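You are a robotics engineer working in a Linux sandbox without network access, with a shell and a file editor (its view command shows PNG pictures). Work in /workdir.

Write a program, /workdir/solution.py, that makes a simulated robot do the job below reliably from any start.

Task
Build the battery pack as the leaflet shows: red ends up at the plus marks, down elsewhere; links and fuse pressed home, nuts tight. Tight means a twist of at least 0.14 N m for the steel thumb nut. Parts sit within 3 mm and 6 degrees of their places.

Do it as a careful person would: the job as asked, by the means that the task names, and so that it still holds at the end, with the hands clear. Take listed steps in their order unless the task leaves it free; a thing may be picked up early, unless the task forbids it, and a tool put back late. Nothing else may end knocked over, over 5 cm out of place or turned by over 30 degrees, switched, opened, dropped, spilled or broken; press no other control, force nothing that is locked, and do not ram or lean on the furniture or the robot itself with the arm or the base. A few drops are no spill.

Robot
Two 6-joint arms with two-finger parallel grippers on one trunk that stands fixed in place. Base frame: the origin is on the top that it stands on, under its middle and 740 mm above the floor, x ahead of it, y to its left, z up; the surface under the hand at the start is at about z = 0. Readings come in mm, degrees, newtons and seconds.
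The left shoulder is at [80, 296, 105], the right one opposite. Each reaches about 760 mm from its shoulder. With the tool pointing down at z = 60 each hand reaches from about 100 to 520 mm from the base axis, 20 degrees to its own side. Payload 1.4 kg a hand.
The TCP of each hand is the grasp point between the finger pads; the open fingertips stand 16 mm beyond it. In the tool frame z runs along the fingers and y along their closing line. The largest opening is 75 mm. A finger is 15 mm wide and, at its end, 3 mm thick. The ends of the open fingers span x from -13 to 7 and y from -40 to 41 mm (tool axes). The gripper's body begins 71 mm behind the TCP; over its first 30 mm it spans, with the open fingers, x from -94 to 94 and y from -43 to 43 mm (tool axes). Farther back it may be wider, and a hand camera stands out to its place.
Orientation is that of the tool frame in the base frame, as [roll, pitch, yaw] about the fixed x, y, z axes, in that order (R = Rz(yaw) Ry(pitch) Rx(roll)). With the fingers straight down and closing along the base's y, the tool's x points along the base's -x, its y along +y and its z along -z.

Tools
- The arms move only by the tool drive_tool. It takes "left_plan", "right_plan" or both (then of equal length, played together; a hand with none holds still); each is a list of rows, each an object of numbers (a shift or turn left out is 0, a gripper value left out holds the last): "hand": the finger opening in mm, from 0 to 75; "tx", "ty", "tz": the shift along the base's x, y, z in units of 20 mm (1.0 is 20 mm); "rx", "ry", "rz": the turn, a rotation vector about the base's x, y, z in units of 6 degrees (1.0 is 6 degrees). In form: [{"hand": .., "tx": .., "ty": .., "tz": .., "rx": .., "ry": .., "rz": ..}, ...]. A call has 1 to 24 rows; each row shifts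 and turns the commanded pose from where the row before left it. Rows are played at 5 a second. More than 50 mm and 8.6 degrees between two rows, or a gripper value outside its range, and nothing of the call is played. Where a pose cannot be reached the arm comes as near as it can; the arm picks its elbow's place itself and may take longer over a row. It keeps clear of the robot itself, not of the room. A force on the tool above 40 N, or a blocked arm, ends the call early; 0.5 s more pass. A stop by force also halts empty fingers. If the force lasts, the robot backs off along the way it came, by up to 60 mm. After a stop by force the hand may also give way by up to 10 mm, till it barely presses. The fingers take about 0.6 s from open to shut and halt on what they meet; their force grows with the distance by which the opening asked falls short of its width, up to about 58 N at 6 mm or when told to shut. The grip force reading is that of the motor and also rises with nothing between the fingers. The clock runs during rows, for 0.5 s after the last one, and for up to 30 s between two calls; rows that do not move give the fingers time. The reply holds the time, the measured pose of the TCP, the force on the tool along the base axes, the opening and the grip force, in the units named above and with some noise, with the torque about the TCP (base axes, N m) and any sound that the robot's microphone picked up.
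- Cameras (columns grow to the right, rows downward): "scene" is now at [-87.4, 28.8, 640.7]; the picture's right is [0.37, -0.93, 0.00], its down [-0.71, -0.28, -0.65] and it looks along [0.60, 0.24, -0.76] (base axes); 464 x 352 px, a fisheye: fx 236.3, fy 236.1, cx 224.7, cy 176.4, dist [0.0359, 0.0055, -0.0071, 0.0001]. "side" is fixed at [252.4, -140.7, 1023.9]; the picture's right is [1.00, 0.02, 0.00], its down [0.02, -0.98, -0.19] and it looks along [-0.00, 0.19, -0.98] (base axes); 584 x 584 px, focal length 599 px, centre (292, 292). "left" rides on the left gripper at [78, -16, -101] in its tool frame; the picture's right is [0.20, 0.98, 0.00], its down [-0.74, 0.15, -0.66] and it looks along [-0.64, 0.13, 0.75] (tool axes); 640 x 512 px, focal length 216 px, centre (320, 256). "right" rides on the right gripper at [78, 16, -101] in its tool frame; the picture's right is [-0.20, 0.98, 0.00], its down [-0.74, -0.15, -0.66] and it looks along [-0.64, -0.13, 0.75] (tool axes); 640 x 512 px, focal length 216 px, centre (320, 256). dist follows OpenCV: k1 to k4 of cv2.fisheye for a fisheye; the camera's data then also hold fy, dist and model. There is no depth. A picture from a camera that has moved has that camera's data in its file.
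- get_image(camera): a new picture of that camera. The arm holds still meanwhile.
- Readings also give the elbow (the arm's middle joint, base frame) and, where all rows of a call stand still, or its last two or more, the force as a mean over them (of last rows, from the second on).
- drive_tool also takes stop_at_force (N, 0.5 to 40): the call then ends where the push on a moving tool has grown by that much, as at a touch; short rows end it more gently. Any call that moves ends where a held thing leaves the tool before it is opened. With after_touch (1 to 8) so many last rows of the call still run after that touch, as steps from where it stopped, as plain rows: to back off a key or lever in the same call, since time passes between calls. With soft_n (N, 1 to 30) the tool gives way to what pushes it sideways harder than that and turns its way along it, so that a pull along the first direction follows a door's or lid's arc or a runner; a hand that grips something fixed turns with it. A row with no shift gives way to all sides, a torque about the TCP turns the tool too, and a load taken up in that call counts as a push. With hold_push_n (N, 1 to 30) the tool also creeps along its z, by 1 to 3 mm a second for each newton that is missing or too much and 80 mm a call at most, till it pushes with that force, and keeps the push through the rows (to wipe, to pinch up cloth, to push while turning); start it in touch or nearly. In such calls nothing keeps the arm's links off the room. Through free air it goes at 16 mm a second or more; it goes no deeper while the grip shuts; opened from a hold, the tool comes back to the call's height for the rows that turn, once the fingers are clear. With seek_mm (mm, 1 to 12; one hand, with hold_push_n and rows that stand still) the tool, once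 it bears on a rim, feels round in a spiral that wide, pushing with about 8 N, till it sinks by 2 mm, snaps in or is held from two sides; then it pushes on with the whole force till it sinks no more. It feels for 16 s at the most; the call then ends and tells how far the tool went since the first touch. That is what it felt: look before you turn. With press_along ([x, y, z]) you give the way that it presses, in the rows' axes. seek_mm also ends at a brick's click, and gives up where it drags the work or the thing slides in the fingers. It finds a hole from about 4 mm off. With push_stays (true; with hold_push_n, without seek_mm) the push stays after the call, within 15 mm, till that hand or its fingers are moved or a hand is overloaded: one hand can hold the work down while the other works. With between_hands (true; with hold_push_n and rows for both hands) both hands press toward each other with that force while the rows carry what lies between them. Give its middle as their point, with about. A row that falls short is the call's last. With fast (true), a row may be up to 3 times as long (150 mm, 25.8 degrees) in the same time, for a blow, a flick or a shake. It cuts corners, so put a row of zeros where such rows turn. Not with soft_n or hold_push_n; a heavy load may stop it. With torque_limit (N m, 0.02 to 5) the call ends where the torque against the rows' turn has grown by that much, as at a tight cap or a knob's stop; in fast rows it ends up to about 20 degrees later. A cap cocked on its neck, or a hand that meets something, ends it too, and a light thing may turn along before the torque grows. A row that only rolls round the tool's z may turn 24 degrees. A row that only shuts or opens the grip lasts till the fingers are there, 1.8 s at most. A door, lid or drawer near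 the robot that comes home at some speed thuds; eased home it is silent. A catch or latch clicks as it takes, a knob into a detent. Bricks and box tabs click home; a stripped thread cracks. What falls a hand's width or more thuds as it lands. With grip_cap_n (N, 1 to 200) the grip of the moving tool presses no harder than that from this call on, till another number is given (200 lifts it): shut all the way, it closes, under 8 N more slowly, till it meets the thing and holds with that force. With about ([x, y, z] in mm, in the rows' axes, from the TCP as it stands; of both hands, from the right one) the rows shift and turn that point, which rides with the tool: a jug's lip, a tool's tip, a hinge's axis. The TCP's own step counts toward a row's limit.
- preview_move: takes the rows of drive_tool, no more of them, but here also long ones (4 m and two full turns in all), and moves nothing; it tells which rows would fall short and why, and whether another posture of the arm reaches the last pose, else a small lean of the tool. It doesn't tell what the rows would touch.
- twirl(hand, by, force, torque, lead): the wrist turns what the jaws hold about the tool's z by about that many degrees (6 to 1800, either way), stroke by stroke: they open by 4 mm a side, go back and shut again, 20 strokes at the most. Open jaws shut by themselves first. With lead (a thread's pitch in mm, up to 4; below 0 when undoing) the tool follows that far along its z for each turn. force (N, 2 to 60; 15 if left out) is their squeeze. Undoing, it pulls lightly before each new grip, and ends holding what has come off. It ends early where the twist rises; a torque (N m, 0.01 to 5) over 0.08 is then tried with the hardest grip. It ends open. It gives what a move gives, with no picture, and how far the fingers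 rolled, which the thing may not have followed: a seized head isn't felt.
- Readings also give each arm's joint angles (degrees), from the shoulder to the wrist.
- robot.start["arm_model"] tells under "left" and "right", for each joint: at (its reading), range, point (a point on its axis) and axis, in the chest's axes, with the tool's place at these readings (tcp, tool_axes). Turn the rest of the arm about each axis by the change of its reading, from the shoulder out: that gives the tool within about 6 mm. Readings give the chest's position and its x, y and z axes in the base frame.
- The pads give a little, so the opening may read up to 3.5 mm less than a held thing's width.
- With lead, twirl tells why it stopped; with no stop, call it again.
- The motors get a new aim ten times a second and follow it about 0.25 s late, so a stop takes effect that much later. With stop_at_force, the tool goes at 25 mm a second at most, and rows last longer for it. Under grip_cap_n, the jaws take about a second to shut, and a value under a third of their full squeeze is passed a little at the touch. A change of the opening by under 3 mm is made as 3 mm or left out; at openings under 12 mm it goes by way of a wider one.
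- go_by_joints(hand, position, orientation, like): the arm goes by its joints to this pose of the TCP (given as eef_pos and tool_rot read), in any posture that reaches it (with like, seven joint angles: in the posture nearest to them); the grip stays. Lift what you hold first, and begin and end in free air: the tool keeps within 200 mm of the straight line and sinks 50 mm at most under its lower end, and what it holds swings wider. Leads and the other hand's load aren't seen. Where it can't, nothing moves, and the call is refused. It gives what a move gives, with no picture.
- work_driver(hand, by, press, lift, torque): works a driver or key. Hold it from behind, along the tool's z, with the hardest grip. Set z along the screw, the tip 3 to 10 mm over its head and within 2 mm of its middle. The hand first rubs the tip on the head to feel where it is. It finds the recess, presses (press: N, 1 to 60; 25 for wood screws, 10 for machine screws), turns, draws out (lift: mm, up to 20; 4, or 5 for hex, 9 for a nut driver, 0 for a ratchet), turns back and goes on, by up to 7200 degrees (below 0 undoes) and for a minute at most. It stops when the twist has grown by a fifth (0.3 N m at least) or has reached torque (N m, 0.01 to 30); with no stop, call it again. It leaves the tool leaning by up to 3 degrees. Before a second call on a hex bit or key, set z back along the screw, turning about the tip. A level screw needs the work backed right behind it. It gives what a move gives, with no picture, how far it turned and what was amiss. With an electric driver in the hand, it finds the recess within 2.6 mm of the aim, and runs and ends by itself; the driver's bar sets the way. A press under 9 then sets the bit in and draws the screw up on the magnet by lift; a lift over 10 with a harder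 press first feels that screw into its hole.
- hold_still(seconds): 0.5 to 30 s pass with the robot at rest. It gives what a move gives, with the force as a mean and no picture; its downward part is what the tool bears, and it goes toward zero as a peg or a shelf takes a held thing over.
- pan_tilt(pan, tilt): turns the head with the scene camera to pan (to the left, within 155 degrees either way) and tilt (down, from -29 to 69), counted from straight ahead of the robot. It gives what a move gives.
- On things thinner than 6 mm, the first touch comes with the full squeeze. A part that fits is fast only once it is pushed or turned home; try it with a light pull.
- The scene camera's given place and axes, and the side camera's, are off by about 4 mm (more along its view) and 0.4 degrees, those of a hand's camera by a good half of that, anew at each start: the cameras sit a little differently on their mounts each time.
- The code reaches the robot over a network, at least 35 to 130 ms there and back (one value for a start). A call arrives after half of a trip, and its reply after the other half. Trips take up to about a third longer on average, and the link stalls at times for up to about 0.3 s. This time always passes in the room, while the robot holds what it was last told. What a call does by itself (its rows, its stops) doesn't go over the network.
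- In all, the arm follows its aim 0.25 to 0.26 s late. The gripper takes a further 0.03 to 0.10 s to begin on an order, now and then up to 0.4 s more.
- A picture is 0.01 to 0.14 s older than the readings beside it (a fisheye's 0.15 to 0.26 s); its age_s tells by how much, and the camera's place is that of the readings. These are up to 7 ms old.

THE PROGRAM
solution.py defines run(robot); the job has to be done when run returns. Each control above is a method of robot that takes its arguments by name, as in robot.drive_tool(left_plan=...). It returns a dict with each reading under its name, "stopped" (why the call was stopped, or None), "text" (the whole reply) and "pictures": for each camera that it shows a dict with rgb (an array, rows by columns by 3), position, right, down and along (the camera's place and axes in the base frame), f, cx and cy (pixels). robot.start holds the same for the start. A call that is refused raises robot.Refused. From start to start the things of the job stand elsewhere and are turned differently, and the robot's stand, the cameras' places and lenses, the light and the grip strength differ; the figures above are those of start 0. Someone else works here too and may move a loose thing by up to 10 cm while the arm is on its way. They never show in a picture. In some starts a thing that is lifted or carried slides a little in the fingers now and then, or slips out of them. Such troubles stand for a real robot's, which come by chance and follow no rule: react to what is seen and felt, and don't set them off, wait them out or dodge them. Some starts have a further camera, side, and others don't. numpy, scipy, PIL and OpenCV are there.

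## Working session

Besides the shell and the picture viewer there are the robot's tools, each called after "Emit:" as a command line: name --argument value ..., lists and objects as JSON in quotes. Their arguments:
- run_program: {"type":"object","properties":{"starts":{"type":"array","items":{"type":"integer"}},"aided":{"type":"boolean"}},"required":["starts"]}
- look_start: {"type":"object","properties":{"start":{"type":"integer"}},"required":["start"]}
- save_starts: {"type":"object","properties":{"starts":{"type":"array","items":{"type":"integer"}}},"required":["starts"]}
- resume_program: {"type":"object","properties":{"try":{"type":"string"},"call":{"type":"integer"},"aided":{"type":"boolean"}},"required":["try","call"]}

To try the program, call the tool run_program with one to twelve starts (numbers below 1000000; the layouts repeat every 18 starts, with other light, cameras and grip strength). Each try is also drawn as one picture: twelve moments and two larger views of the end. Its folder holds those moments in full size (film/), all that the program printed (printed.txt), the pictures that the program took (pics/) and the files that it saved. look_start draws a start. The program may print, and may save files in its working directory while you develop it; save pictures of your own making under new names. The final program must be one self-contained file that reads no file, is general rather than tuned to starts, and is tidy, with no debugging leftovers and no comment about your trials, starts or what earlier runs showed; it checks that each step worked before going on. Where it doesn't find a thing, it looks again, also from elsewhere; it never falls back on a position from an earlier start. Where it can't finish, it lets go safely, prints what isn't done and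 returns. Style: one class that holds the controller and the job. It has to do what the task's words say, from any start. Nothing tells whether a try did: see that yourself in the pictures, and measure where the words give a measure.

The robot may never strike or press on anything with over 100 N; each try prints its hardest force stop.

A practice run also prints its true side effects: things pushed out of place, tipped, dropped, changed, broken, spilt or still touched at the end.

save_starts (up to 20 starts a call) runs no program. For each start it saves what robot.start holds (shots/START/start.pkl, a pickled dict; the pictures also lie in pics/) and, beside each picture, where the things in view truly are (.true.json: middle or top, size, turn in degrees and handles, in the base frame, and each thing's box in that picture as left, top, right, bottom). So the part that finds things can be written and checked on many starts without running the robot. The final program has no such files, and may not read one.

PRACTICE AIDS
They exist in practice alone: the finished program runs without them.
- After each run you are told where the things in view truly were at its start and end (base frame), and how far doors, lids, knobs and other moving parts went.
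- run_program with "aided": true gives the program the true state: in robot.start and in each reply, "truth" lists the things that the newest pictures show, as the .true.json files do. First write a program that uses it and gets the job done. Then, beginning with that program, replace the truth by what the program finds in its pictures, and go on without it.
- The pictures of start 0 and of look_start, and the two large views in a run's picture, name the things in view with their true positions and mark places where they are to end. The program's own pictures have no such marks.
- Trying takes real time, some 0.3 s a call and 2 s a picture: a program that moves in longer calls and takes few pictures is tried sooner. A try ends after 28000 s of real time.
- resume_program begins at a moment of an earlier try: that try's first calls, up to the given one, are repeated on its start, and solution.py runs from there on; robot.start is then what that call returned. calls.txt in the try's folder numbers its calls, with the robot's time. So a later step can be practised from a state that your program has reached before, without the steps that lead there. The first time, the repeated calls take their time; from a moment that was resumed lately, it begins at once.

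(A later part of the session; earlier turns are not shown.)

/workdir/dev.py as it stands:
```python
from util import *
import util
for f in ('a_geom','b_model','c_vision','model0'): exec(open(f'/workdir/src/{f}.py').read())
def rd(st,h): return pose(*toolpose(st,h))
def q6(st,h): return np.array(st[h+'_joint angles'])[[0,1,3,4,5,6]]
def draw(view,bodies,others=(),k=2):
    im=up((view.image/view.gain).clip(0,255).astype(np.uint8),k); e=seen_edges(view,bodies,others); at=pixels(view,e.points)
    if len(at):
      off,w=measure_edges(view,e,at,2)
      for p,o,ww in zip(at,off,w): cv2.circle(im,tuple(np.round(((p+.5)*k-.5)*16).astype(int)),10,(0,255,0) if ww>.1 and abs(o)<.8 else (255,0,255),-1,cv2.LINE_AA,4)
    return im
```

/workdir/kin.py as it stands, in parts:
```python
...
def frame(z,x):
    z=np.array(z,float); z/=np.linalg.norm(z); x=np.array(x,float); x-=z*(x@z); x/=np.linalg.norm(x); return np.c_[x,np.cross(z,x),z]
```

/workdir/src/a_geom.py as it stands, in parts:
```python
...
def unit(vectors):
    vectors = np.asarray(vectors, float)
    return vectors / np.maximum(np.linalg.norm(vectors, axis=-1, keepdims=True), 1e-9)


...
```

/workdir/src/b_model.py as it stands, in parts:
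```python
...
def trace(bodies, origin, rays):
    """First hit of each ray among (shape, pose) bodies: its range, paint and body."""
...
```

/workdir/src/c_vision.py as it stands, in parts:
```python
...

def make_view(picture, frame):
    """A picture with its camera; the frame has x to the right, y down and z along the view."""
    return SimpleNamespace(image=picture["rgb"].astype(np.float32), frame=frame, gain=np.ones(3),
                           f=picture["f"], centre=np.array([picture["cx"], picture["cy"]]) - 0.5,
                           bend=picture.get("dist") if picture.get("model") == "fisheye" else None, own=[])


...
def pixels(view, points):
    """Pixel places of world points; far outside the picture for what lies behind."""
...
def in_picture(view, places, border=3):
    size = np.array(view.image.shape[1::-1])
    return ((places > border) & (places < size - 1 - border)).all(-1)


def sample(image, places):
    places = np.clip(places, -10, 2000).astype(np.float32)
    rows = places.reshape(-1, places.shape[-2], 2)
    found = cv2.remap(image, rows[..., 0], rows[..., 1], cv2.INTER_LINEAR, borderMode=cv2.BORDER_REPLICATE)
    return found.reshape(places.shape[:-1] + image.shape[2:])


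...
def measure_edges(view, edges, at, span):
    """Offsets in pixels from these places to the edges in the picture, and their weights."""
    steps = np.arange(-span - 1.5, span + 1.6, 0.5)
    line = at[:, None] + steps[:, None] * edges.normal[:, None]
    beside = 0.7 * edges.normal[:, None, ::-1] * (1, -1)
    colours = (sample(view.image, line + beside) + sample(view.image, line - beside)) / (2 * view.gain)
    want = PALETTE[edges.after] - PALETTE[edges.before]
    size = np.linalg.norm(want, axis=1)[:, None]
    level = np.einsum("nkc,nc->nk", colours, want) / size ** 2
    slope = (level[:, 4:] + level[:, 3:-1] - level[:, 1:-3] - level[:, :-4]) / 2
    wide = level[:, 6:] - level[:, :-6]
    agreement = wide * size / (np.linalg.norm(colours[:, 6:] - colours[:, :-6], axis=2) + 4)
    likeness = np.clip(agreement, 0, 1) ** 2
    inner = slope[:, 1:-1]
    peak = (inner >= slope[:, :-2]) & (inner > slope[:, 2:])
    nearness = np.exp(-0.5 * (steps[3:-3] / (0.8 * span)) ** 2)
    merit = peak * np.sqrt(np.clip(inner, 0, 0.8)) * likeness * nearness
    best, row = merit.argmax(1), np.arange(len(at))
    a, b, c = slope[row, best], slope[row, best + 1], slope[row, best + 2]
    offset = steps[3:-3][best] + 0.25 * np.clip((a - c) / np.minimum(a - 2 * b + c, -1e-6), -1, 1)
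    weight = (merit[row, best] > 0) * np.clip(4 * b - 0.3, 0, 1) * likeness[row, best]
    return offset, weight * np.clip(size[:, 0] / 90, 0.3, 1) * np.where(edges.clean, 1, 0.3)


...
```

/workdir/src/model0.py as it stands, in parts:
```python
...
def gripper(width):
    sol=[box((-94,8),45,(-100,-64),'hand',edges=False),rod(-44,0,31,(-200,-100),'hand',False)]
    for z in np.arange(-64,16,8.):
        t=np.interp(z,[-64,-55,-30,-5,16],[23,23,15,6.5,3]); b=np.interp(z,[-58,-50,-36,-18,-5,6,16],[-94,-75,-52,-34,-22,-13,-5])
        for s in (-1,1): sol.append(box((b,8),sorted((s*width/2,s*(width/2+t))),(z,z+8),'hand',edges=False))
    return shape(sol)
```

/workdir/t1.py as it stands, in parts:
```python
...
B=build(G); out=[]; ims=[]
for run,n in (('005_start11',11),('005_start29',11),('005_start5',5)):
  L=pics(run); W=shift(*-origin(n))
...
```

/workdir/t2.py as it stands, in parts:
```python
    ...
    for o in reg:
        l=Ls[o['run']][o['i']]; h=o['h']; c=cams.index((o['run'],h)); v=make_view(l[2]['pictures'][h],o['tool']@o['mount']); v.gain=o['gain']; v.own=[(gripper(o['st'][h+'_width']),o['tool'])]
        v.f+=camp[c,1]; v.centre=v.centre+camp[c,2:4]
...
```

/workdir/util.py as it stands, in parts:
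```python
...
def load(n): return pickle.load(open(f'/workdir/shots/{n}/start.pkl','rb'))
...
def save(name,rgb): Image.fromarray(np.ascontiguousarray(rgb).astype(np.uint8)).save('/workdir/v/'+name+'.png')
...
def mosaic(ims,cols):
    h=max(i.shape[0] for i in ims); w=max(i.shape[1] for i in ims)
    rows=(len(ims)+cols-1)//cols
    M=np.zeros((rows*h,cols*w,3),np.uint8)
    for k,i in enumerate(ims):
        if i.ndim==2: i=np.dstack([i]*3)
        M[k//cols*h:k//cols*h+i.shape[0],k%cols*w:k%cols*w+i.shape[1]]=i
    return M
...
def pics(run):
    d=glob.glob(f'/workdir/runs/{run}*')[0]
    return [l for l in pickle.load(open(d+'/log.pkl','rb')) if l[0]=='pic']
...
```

```bash
cd /workdir; grep -v -E "^(left|chest|head|right_(elbow|width|finger|joint|tool|torque|eef|ft)|time|stops)" runs/006*/out.txt | cut -c1-260 | sed 's/right want//; s/  */ /g'
```

```text
 [ 330. -150. 100.] err [-0.7 0.7 1.2] [0.1 0.1 0.2] dq [ 0.1 -0. -0.2 0.1 -0.1 -0.1] [-0.5, 0.4, 2.4] 1.4s t=2.0
 [ 330. -150. 100.] err [-0.7 0.7 1.2] [0.1 0.1 0.2] dq [ 0.1 -0. -0.2 0.1 -0.1 -0.1] [-0.4, 0.7, 1.2] 0.5s t=2.8
 [ 330. -150. 100.] err [-0.7 0.7 1.2] [0.1 0.1 0.2] dq [ 0.1 -0. -0.2 0.1 -0.1 -0.1] [0.9, 0.8, 1.9] 0.5s t=3.5
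 [ 330. -150. 100.] err [-0.7 0.7 1.2] [0.1 0.1 0.2] dq [ 0.1 -0. -0.2 0.1 -0.1 -0.1] [0.3, -0.4, 1.0] 0.5s t=4.3
axis 0
 [ 331. -150. 100.] err [-1.7 0.6 0.8] [0. 0.1 0.2] dq [ 0.2 -0.1 0. 0.1 -0.1 0. ] [-2.1, -1.2, -0.8] 0.5s t=5.1
 [ 332. -150. 100.] err [-1.4 0.2 0. ] [0. 0.1 0.1] dq [ 0.1 -0.1 0.2 -0. -0.1 0.1] [-3.1, -1.7, -1.3] 1.1s t=5.9
 [ 333. -150. 100.] err [-1.5 0.9 0.4] [0.1 0.1 0.1] dq [ 0.3 -0.1 0.2 0. -0.1 0.2] [-2.6, -1.6, -1.1] 0.5s t=6.7
 [ 334. -150. 100.] err [-0.9 0.6 0.3] [0.1 0.1 0. ] dq [ 0.1 0. 0. -0. -0.1 0.1] [-3.1, -1.1, -1.1] 0.5s t=7.4
 [ 335. -150. 100.] err [-1.8 0.9 -0.4] [ 0. 0.1 -0. ] dq [ 0.2 -0.1 0.3 -0.1 -0.1 0.3] [-3.6, -1.6, -0.9] 0.5s t=8.2
 [ 334. -150. 100.] err [-0.8 0.9 -0.4] [ 0. 0.1 -0. ] dq [ 0.1 0.1 0. -0. -0.1 0.2] [-2.1, -1.7, -1.7] 0.5s t=9.0
 [ 333. -150. 100.] err [-0.2 0.9 -0.4] [ 0. 0.1 -0. ] dq [ 0.2 0.2 -0.1 -0.1 -0.1 0.2] [1.8, 0.7, 1.2] 0.5s t=9.8
 [ 332. -150. 100.] err [-0.5 0.3 -1.1] [-0.1 0.3 -0. ] dq [ 0.1 0.3 -0.1 -0. -0.1 0.1] [3.9, 2.0, 0.6] 0.5s t=10.6
 [ 331. -150. 100.] err [-1.1 0.7 -0.4] [-0.1 0.3 0.2] dq [ 0.2 0.2 -0.1 0.1 -0.1 0. ] [3.9, 2.2, 1.9] 0.9s t=11.3
 [ 330. -150. 100.] err [-0.1 0.7 -0.4] [-0.1 0.3 0.2] dq [ 0.1 0.4 -0.3 0.1 -0.1 -0.1] [2.7, 2.7, 1.0] 0.5s t=12.1
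 [ 329. -150. 100.] err [-0.7 0.4 -1.1] [-0.1 0.3 0.3] dq [ 0.1 0.3 -0.1 -0. -0.1 -0.2] [4.5, 1.9, 1.4] 0.5s t=12.9
 [ 328. -150. 100.] err [-0.2 0.8 -0.6] [-0. 0.2 0.3] dq [ 0.2 0.4 -0.2 0.1 -0.1 -0.2] [4.3, 1.6, 0.7] 0.5s t=13.7
axis 1
 [ 330. -149. 100.] err [-1.2 -0.2 -0.2] [0. 0.1 0.3] dq [ 0.1 -0. 0.2 -0. -0.1 -0.2] [-2.7, -1.9, -1.4] 0.6s t=14.7
 [ 330. -148. 100.] err [-0.9 0.1 0.5] [ 0.1 -0. 0.4] dq [ 0. -0.1 0.1 -0.1 -0.1 -0.3] [-3.6, -2.1, -1.0] 0.5s t=15.5
 [ 330. -147. 100.] err [-0.2 0.2 -0.1] [0.1 0.1 0.4] dq [ 0.1 0.1 0. -0.1 -0.1 -0.3] [-3.6, -3.0, -2.0] 0.5s t=16.2
 [ 330. -146. 100.] err [-0.3 -0.4 0.1] [ 0.1 -0. 0.4] dq [-0. -0. 0.2 -0.1 -0.1 -0.4] [-1.1, -0.8, -1.2] 0.8s t=17.0
 [ 330. -145. 100.] err [-0.2 0.5 0.1] [ 0.1 -0. 0.4] dq [ 0. -0.1 0. -0.2 -0.1 -0.4] [-2.3, -2.2, -1.4] 0.5s t=17.8
 [ 330. -146. 100.] err [0. 1.2 0.1] [ 0.1 -0. 0.3] dq [ 0.2 0.1 -0.1 -0.1 -0.1 -0.2] [-2.4, -2.3, -1.6] 0.5s t=18.6
 [ 330. -147. 100.] err [0.2 0.9 0.2] [ 0.1 -0. 0.2] dq [ 0.1 0.2 -0.2 -0.1 -0.1 -0.1] [2.1, 0.5, 1.0] 0.5s t=19.4
 [ 330. -148. 100.] err [-0.2 0.9 -0.4] [0. 0.1 0.1] dq [ 0.1 0.3 -0.1 -0.1 -0.1 0. ] [2.0, 2.1, 0.8] 0.5s t=20.2
 [ 330. -149. 100.] err [-0.9 0.7 -1.1] [-0. 0.2 -0. ] dq [ 0.2 0.2 0. -0.1 -0.1 0.2] [3.6, 2.1, 1.3] 0.5s t=20.9
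 [ 330. -150. 100.] err [-0.7 1.2 -0.8] [-0. 0.2 -0.1] dq [ 0.2 0.3 -0.1 0. -0.1 0.3] [2.2, 2.4, 0.5] 0.5s t=21.7
 [ 330. -151. 100.] err [ 0.1 1.1 -0.5] [-0. 0.2 -0.1] dq [ 0.1 0.4 -0.3 0.1 -0.1 0.2] [2.2, 0.8, 0.7] 0.9s t=22.5
 [ 330. -152. 100.] err [-0.3 1.2 0.4] [ 0. 0.1 -0.1] dq [ 0.1 0.2 -0.2 0.1 -0.1 0.3] [3.2, 3.2, 1.6] 0.5s t=23.3
axis 2
 [ 330. -150. 101.] err [ 0. 0.3 -0.4] [0.1 0.1 0. ] dq [ 0. 0.1 -0. -0.2 -0.1 0. ] [-1.6, -1.1, -0.7] 0.5s t=24.1
 [ 330. -150. 102.] err [-0.1 0.7 -0.7] [ 0.1 -0. 0. ] dq [ 0. 0.1 0.1 -0.3 -0.1 0. ] [-1.2, -0.7, -1.8] 0.5s t=24.8
 [ 330. -150. 103.] err [ 0.4 0.7 -0.7] [ 0.1 -0. 0. ] dq [ 0. 0.1 0. -0.4 -0.1 0. ] [-2.7, -0.8, -1.7] 0.5s t=25.6
 [ 330. -150. 104.] err [ 0. 0.7 -0.8] [ 0.1 -0. 0. ] dq [ 0. 0.1 0.1 -0.3 -0.1 0. ] [-2.0, -1.5, -1.6] 0.5s t=26.4
 [ 330. -150. 105.] err [ 0.3 0.5 -0.7] [ 0.1 -0. 0. ] dq [ 0. 0.2 0. -0.3 -0.1 0. ] [-3.3, -1.3, -1.5] 0.5s t=27.2
 [ 330. -150. 104.] err [0.4 0.6 0.4] [ 0.1 -0. 0. ] dq [ 0. 0.1 -0.2 -0.1 -0.1 0. ] [-1.3, -1.6, -0.7] 0.8s t=28.0
 [ 330. -150. 103.] err [-1. 0.5 -0.7] [-0. 0.2 0.1] dq [ 0.1 0.1 0.1 -0.1 -0.1 0. ] [-1.1, -1.2, -0.5] 0.6s t=28.9
 [ 330. -150. 102.] err [-0.6 0.4 0.3] [ 0. 0.1 -0. ] dq [ 0. 0.1 -0.1 0.1 -0.1 0. ] [-0.2, 0.4, 2.0] 0.5s t=29.7
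 [ 330. -150. 101.] err [-0.6 0. 0.4] [ 0. 0.1 -0. ] dq [ 0. 0.1 -0.1 0.1 -0.1 0. ] [0.8, -0.3, 1.5] 0.5s t=30.4
 [ 330. -150. 100.] err [-1.2 -0.1 0.5] [-0. 0.2 -0. ] dq [ 0. -0. -0. 0.2 -0.1 0. ] [3.7, 1.8, 0.9] 0.5s t=31.2
 [ 330. -150. 99.] err [-0.4 0.1 0.9] [ 0. 0.1 -0. ] dq [ 0. 0.1 -0.2 0.2 -0.1 0. ] [0.1, 0.0, 1.5] 0.5s t=32.0
 [ 330. -150. 98.] err [-1. -0.1 0.3] [ 0. 0.1 -0. ] dq [ 0. 0.1 -0. 0.2 -0.1 0. ] [1.3, 0.6, 1.6] 0.5s t=32.8
touch
 [ 200 -200 60] err [-0.2 -0.1 0.3] [-0. 0.2 0.3] dq [-0.2 0.3 -0.1 -0. -0.1 -0.5] [2.8, 1.8, 0.5] 1.7s t=35.0
STOP stopped in row 11 (right hand): the force on the tool changed by as much as was asked; the commanded pose now lies on the row's line, as far along as the tool got
sf6 37.7 [199.1, -199.5, 17.1] [179.6, -0.2, -179.7] [1.0, 0.0, 2.3] None stopped in row 11 (right hand): the force on the tool changed by as much as was asked; the commanded pose now lies on the row's line, as far along as the tool got 2.0s
right joints allow a turn about the tool's z of: [90.0, -160.0]
stopped in row 11 (right hand): the force on the tool changed by as much as was asked; the commanded pose now lies on the row's line, as far along as the tool got
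still 38.9 [199.4, -199.8, 17.1] [179.7, -0.2, -179.8] [-3.1, -1.0, -0.1] [-1.39, -0.86, 0.84] None 0.9s
STOP stopped in row 2 (right hand): the force on the tool changed by as much as was asked; the commanded pose now lies on the row's line, as far along as the tool got
sf10 40.0 [199.3, -199.8, 17.1] [179.5, -0.2, -179.7] [0.1, -0.7, 2.1] None stopped in row 2 (right hand): the force on the tool changed by as much as was asked; the commanded pose now lies on the row's line, as far along as the tool got 1.1s
still 41.1 [199.3, -199.6, 17.1] [179.7, -0.3, -179.9] [-2.4, -1.2, -0.8] [-1.4, -1.1, 0.6] None 0.9s
down2 42.3 [199.2, -199.6, 16.8] [179.7, -0.3, -179.9] [1.3, 0.0, 6.7] [2.5, 0.2, 7.06] None 0.9s
down2 43.5 [199.2, -199.5, 16.3] [179.7, -0.3, -179.9] [3.9, -0.2, 16.6] [3.47, 0.3, 16.94] None 0.9s
down2 44.7 [198.5, -200.0, 15.7] [179.8, -0.5, -179.9] [3.4, -0.5, 22.8] [2.18, -0.9, 22.84] None 1.0s
down2 45.9 [196.7, -201.1, 14.2] [-180.0, -0.8, -179.9] [3.2, 0.0, 25.0] [3.35, -0.01, 25.26] None 1.3s
down2 47.1 [196.2, -201.2, 13.1] [-179.9, -1.0, -179.9] [3.1, -0.3, 28.9] [3.37, -0.27, 27.45] None 1.0s
down2 48.2 [196.0, -201.1, 12.9] [-179.9, -1.1, -179.9] [4.6, -1.8, 35.1] [4.73, -1.04, 34.37] None 0.9s
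STOP stopped in row 2 (right hand): the force on the tool passed its limit at 44 N (the readings are from after the stop); the commanded pose is now the measured one
down2 49.1 [197.9, -199.3, 16.4] [179.5, -0.7, -179.8] [1.7, -0.2, 19.0] None stopped in row 2 (right hand): the force on the tool passed its limit at 44 N (the readings are from after the stop); the commanded pose is now the measured one 0.7s
down2 50.3 [197.5, -199.7, 15.6] [179.6, -0.8, -179.8] [3.4, -0.3, 21.5] [2.58, -0.61, 21.86] None 0.8s
up30 51.7 [195.8, -200.8, 39.2] [179.9, -1.3, -179.7] [1.7, 0.0, -2.1] None None 1.2s
hp10 54.3 [194.7, -200.7, 16.9] [179.9, -1.3, -179.7] [1.3, 0.3, 4.1] [-0.06, -0.19, 1.8] None 1.7s
right_mean force: [-0.06, -0.19, 1.8]
right joints allow a turn about the tool's z of: [90.0, -160.0]
still 55.5 [194.6, -200.6, 16.9] [179.9, -1.3, -179.7] [2.2, 1.3, 5.1] [2.0, 0.39, 4.35] None 0.8s
hp25 58.1 [192.2, -202.3, 14.2] [-179.9, -2.0, -179.8] [4.0, 0.9, 24.6] [2.6, 0.07, 23.14] None 2.3s
still 59.3 [192.2, -202.3, 14.2] [-179.9, -2.0, -179.8] [2.6, 0.3, 25.7] [3.31, 0.17, 25.4] None 1.0s
up8 60.5 [194.6, -200.8, 16.7] [179.8, -1.3, -179.7] [-0.3, -1.5, 3.6] None None 0.9s
seek 77.6 [195.4, -202.5, 16.5] [178.4, -2.1, 179.2] [0.7, 3.0, 8.9] [1.14, 0.44, 9.37] None 13.8s
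right_mean force: [1.14, 0.44, 9.37]
right joints allow a turn about the tool's z of: [90.0, -160.0]
the right tool went since the first touch: [0.2, -0.2, 0.2]
up30 79.0 [197.9, -207.5, 43.1] [-180.0, -1.5, -179.9] [0.0, -0.1, -1.9] None None 1.3s
```

```bash
cd /workdir; cat > t5.py <<'E'
from dev import *
reg=pickle.load(open('reg.pkl','rb')); Ls={r:pics(r) for r in {o['run'] for o in reg}}
def V(o):
    l=Ls[o['run']][o['i']]; h=o['h']; v=make_view(l[2]['pictures'][h],o['tool']@o['mount']); v.gain=o['gain']; v.own=[(gripper(o['st'][h+'_width']),o['tool'])]; return v
def patchview(v,c,size,k,up_=UP):
    z=unit(np.array(c,float)-v.frame[:3,3]); y=-unit(up_-z*(up_@z)); x=np.cross(y,z); s=np.arange(-size,size,1/k)
    Gd=c+s[None,:,None]*x+s[:,None,None]*y; return (255*(sample(v.image,pixels(v,Gd))/v.gain/255).clip(0,1)**.75).astype(np.uint8)
def best(c,run,n=3):
    c=np.array(c,float); out=[]
    for o in reg:
        if o['run']!=run: continue
        v=V(o); d=c-v.frame[:3,3]; at=pixels(v,c)
        if in_picture(v,at,25) and trace(v.own,v.frame[:3,3],unit(d)[None])[2][0]<0: out.append((np.linalg.norm(d)*(1.3 if o['h']=='left' else 1)*(unit(d)@v.frame[:3,2]),v))
    return [v for _,v in sorted(out,key=lambda a:a[0])[:n]]
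if __name__=='__main__':
  ims=[]
  for c,size in (((0,-72,70),55),((-21,-318,7),30),((-129,-165,17),30),((-28,-248,12),20),((47,-205,17),15),((102,-175,17),18),((80,-38,24),20),((80,10,25),40)):
    ims+= [patchview(v,np.array(c,float),size,150/size) for v in best(c,'005_start29',3)]
  save('a',mosaic(ims,6))
E
python3 t5.py
```

```text
(no output)
```

View /workdir/v/a.png

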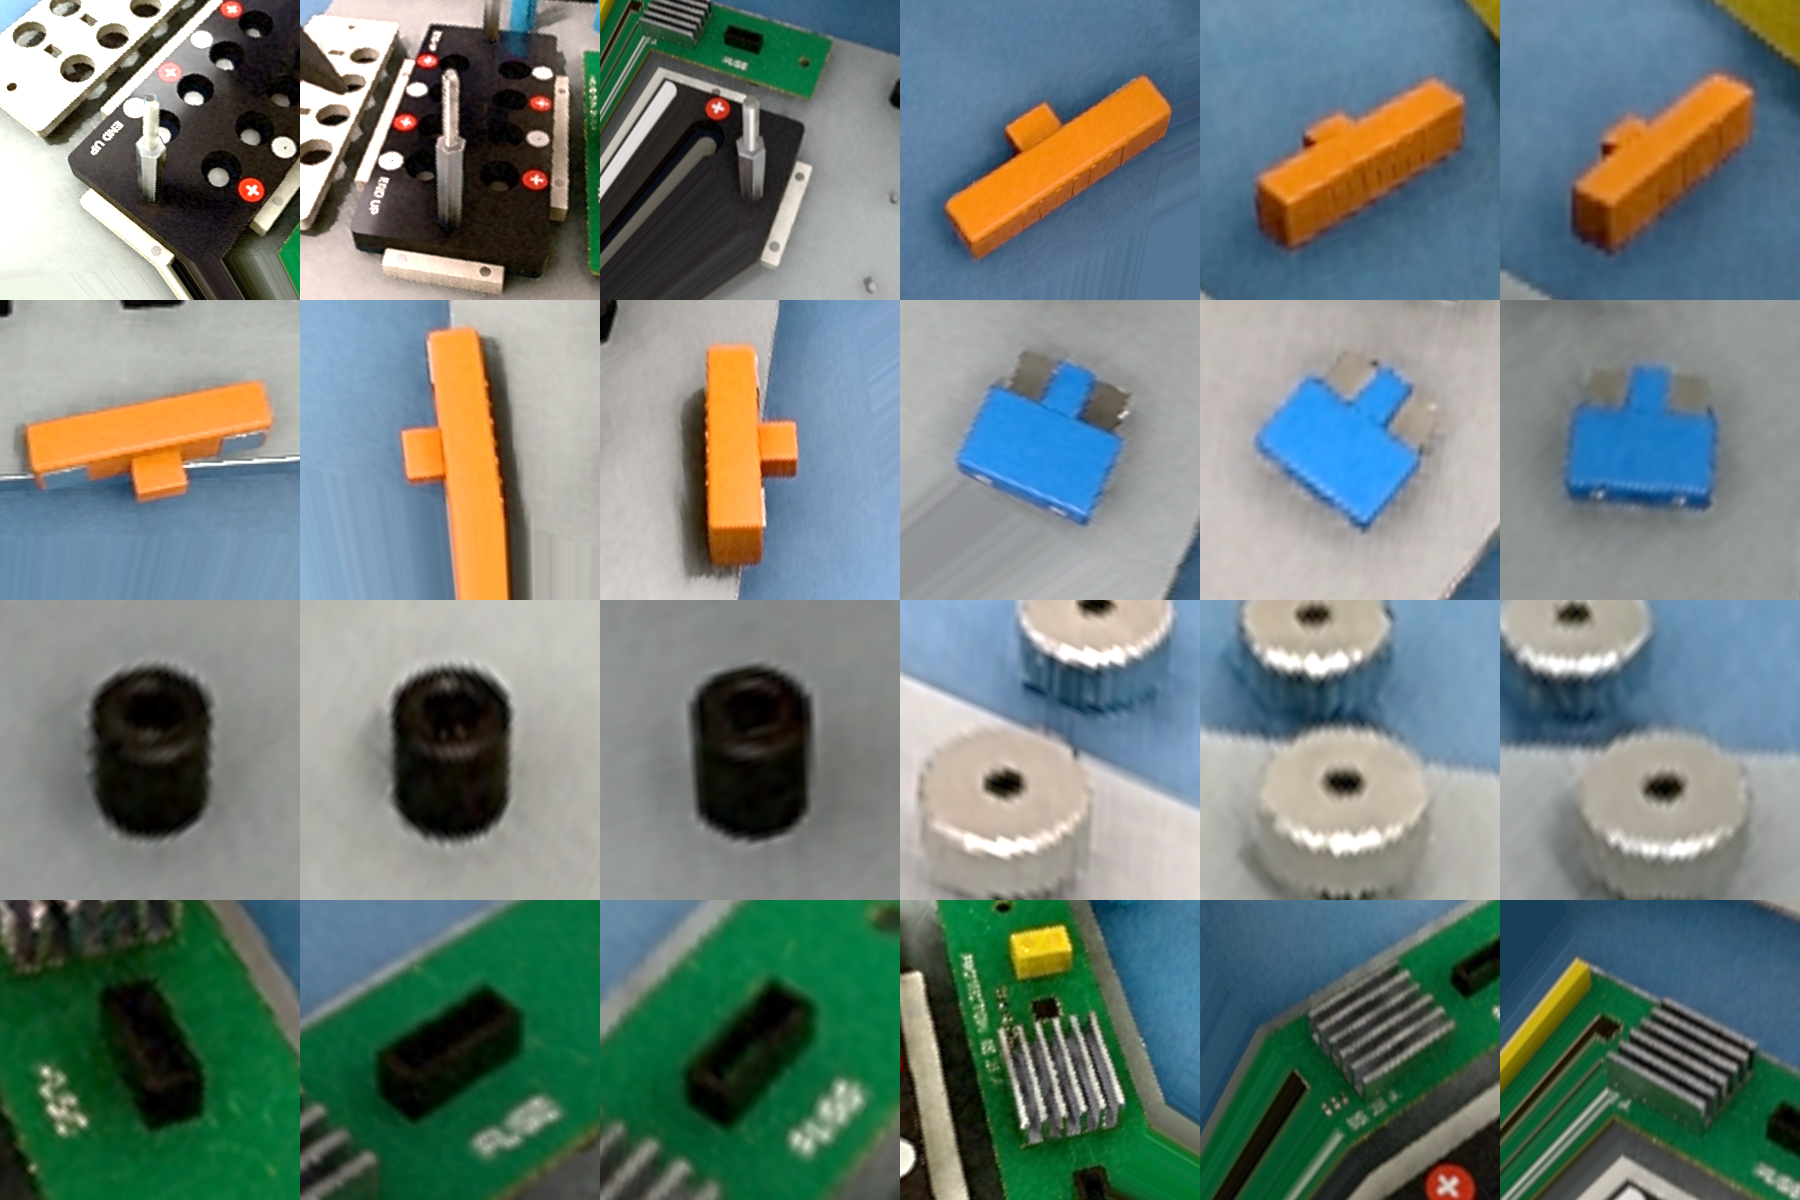

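```bash
cd /workdir; cp src/c_vision.py /tmp/c0.py; python3 - <<'E'
s=open('src/c_vision.py').read()
s=s.replace("""    a, b, c = slope[row, best], slope[row, best + 1], slope[row, best + 2]
    offset = steps[3:-3][best] + 0.25 * np.clip((a - c) / np.minimum(a - 2 * b + c, -1e-6), -1, 1)
    weight = (merit[row, best] > 0) * np.clip(4 * b - 0.3, 0, 1) * likeness[row, best]
""","""    weight = (merit[row, best] > 0) * np.clip(4 * inner[row, best] - 0.3, 0, 1) * likeness[row, best]
    # The lens blurs light, not picture values: the edge itself is placed in linear light.
    window = colours[row[:, None], np.clip(best[:, None] + np.arange(-1, 8), 0, len(steps) - 1)]
    light = (np.maximum(window, 0) / 100) ** GAMMA
    rise = np.diff(np.einsum("nkc,nc->nk", light, light[:, -2] - light[:, 1]), axis=1)
    rise = np.maximum(rise - 0.3 * rise.max(1, keepdims=True), 0) + 1e-9
    offset = steps[3:-3][best] + rise @ np.arange(-1.75, 2, 0.5) / rise.sum(1)
""").replace("def make_view","GAMMA = 2.2\n\n\ndef make_view")
open('src/c_vision.py','w').write(s)
E
python3 t2.py
```

```text
0 121738 0.166
1 122074 0.111
2 120692 0.108
3 119022 0.102
4 126384 0.099
5 116255 0.093
6 116196 0.092
{'px0': -129.63, 'px1': 109.34, 'py': 269.47, 'bx': 42.09, 'by': 85.08, 'bz': 26.91, 'hy': 14.0, 'mx': 34.55, 'mr': 5.37, 'rx0': 43.21, 'rx1': 50.55, 'ry': 50.64, 'rz': 19.86, 'sx': 24.79, 'sy0': 86.13, 'sy1': 93.58, 'kx0': -102.13, 'kx1': 82.13, 'ky0': 162.74, 'ky1': 247.15, 'kz': 21.91, 'lx': -82.0, 'ly': -129.93, 'lp': 38.01, 'lhx': 11.06, 'lhy': 7.1, 'lz': 17.91, 'fx': 3.93, 'fy': -231.98, 'fhx': 6.02, 'fhy': 13.01, 'fz': 18.08, 'sty': 71.98, 'wr': 9.54, 'wsr': 2.91, 'wsx': 5.19, 'wsy': 3.18, 'pz0': 6.83, 'pz1': 9.85, 'wz0': 18.24, 'oz0': 19.68, 'whx': 29.84, 'why': 82.03, 'ohx': 20.0, 'ohy':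 82.09, 'whox': 18.01, 'oz': 19.74}
[('005_start11', 'left'), ('005_start11', 'right'), ('005_start29', 'left'), ('005_start29', 'right'), ('005_start5', 'left'), ('005_start5', 'right')]
[[ 0.08 -0.14 -0.04 -0.08  0.02]
 [-0.07 -0.18 -0.01 -0.06 -0.04]
 [-0.01 -0.1  -0.03  0.06 -0.05]
 [-0.13 -0.13 -0.03 -0.05 -0.05]
 [ 0.12 -0.12 -0.01  0.04 -0.06]
 [ 0.13 -0.06 -0.01  0.1  -0.05]]
```

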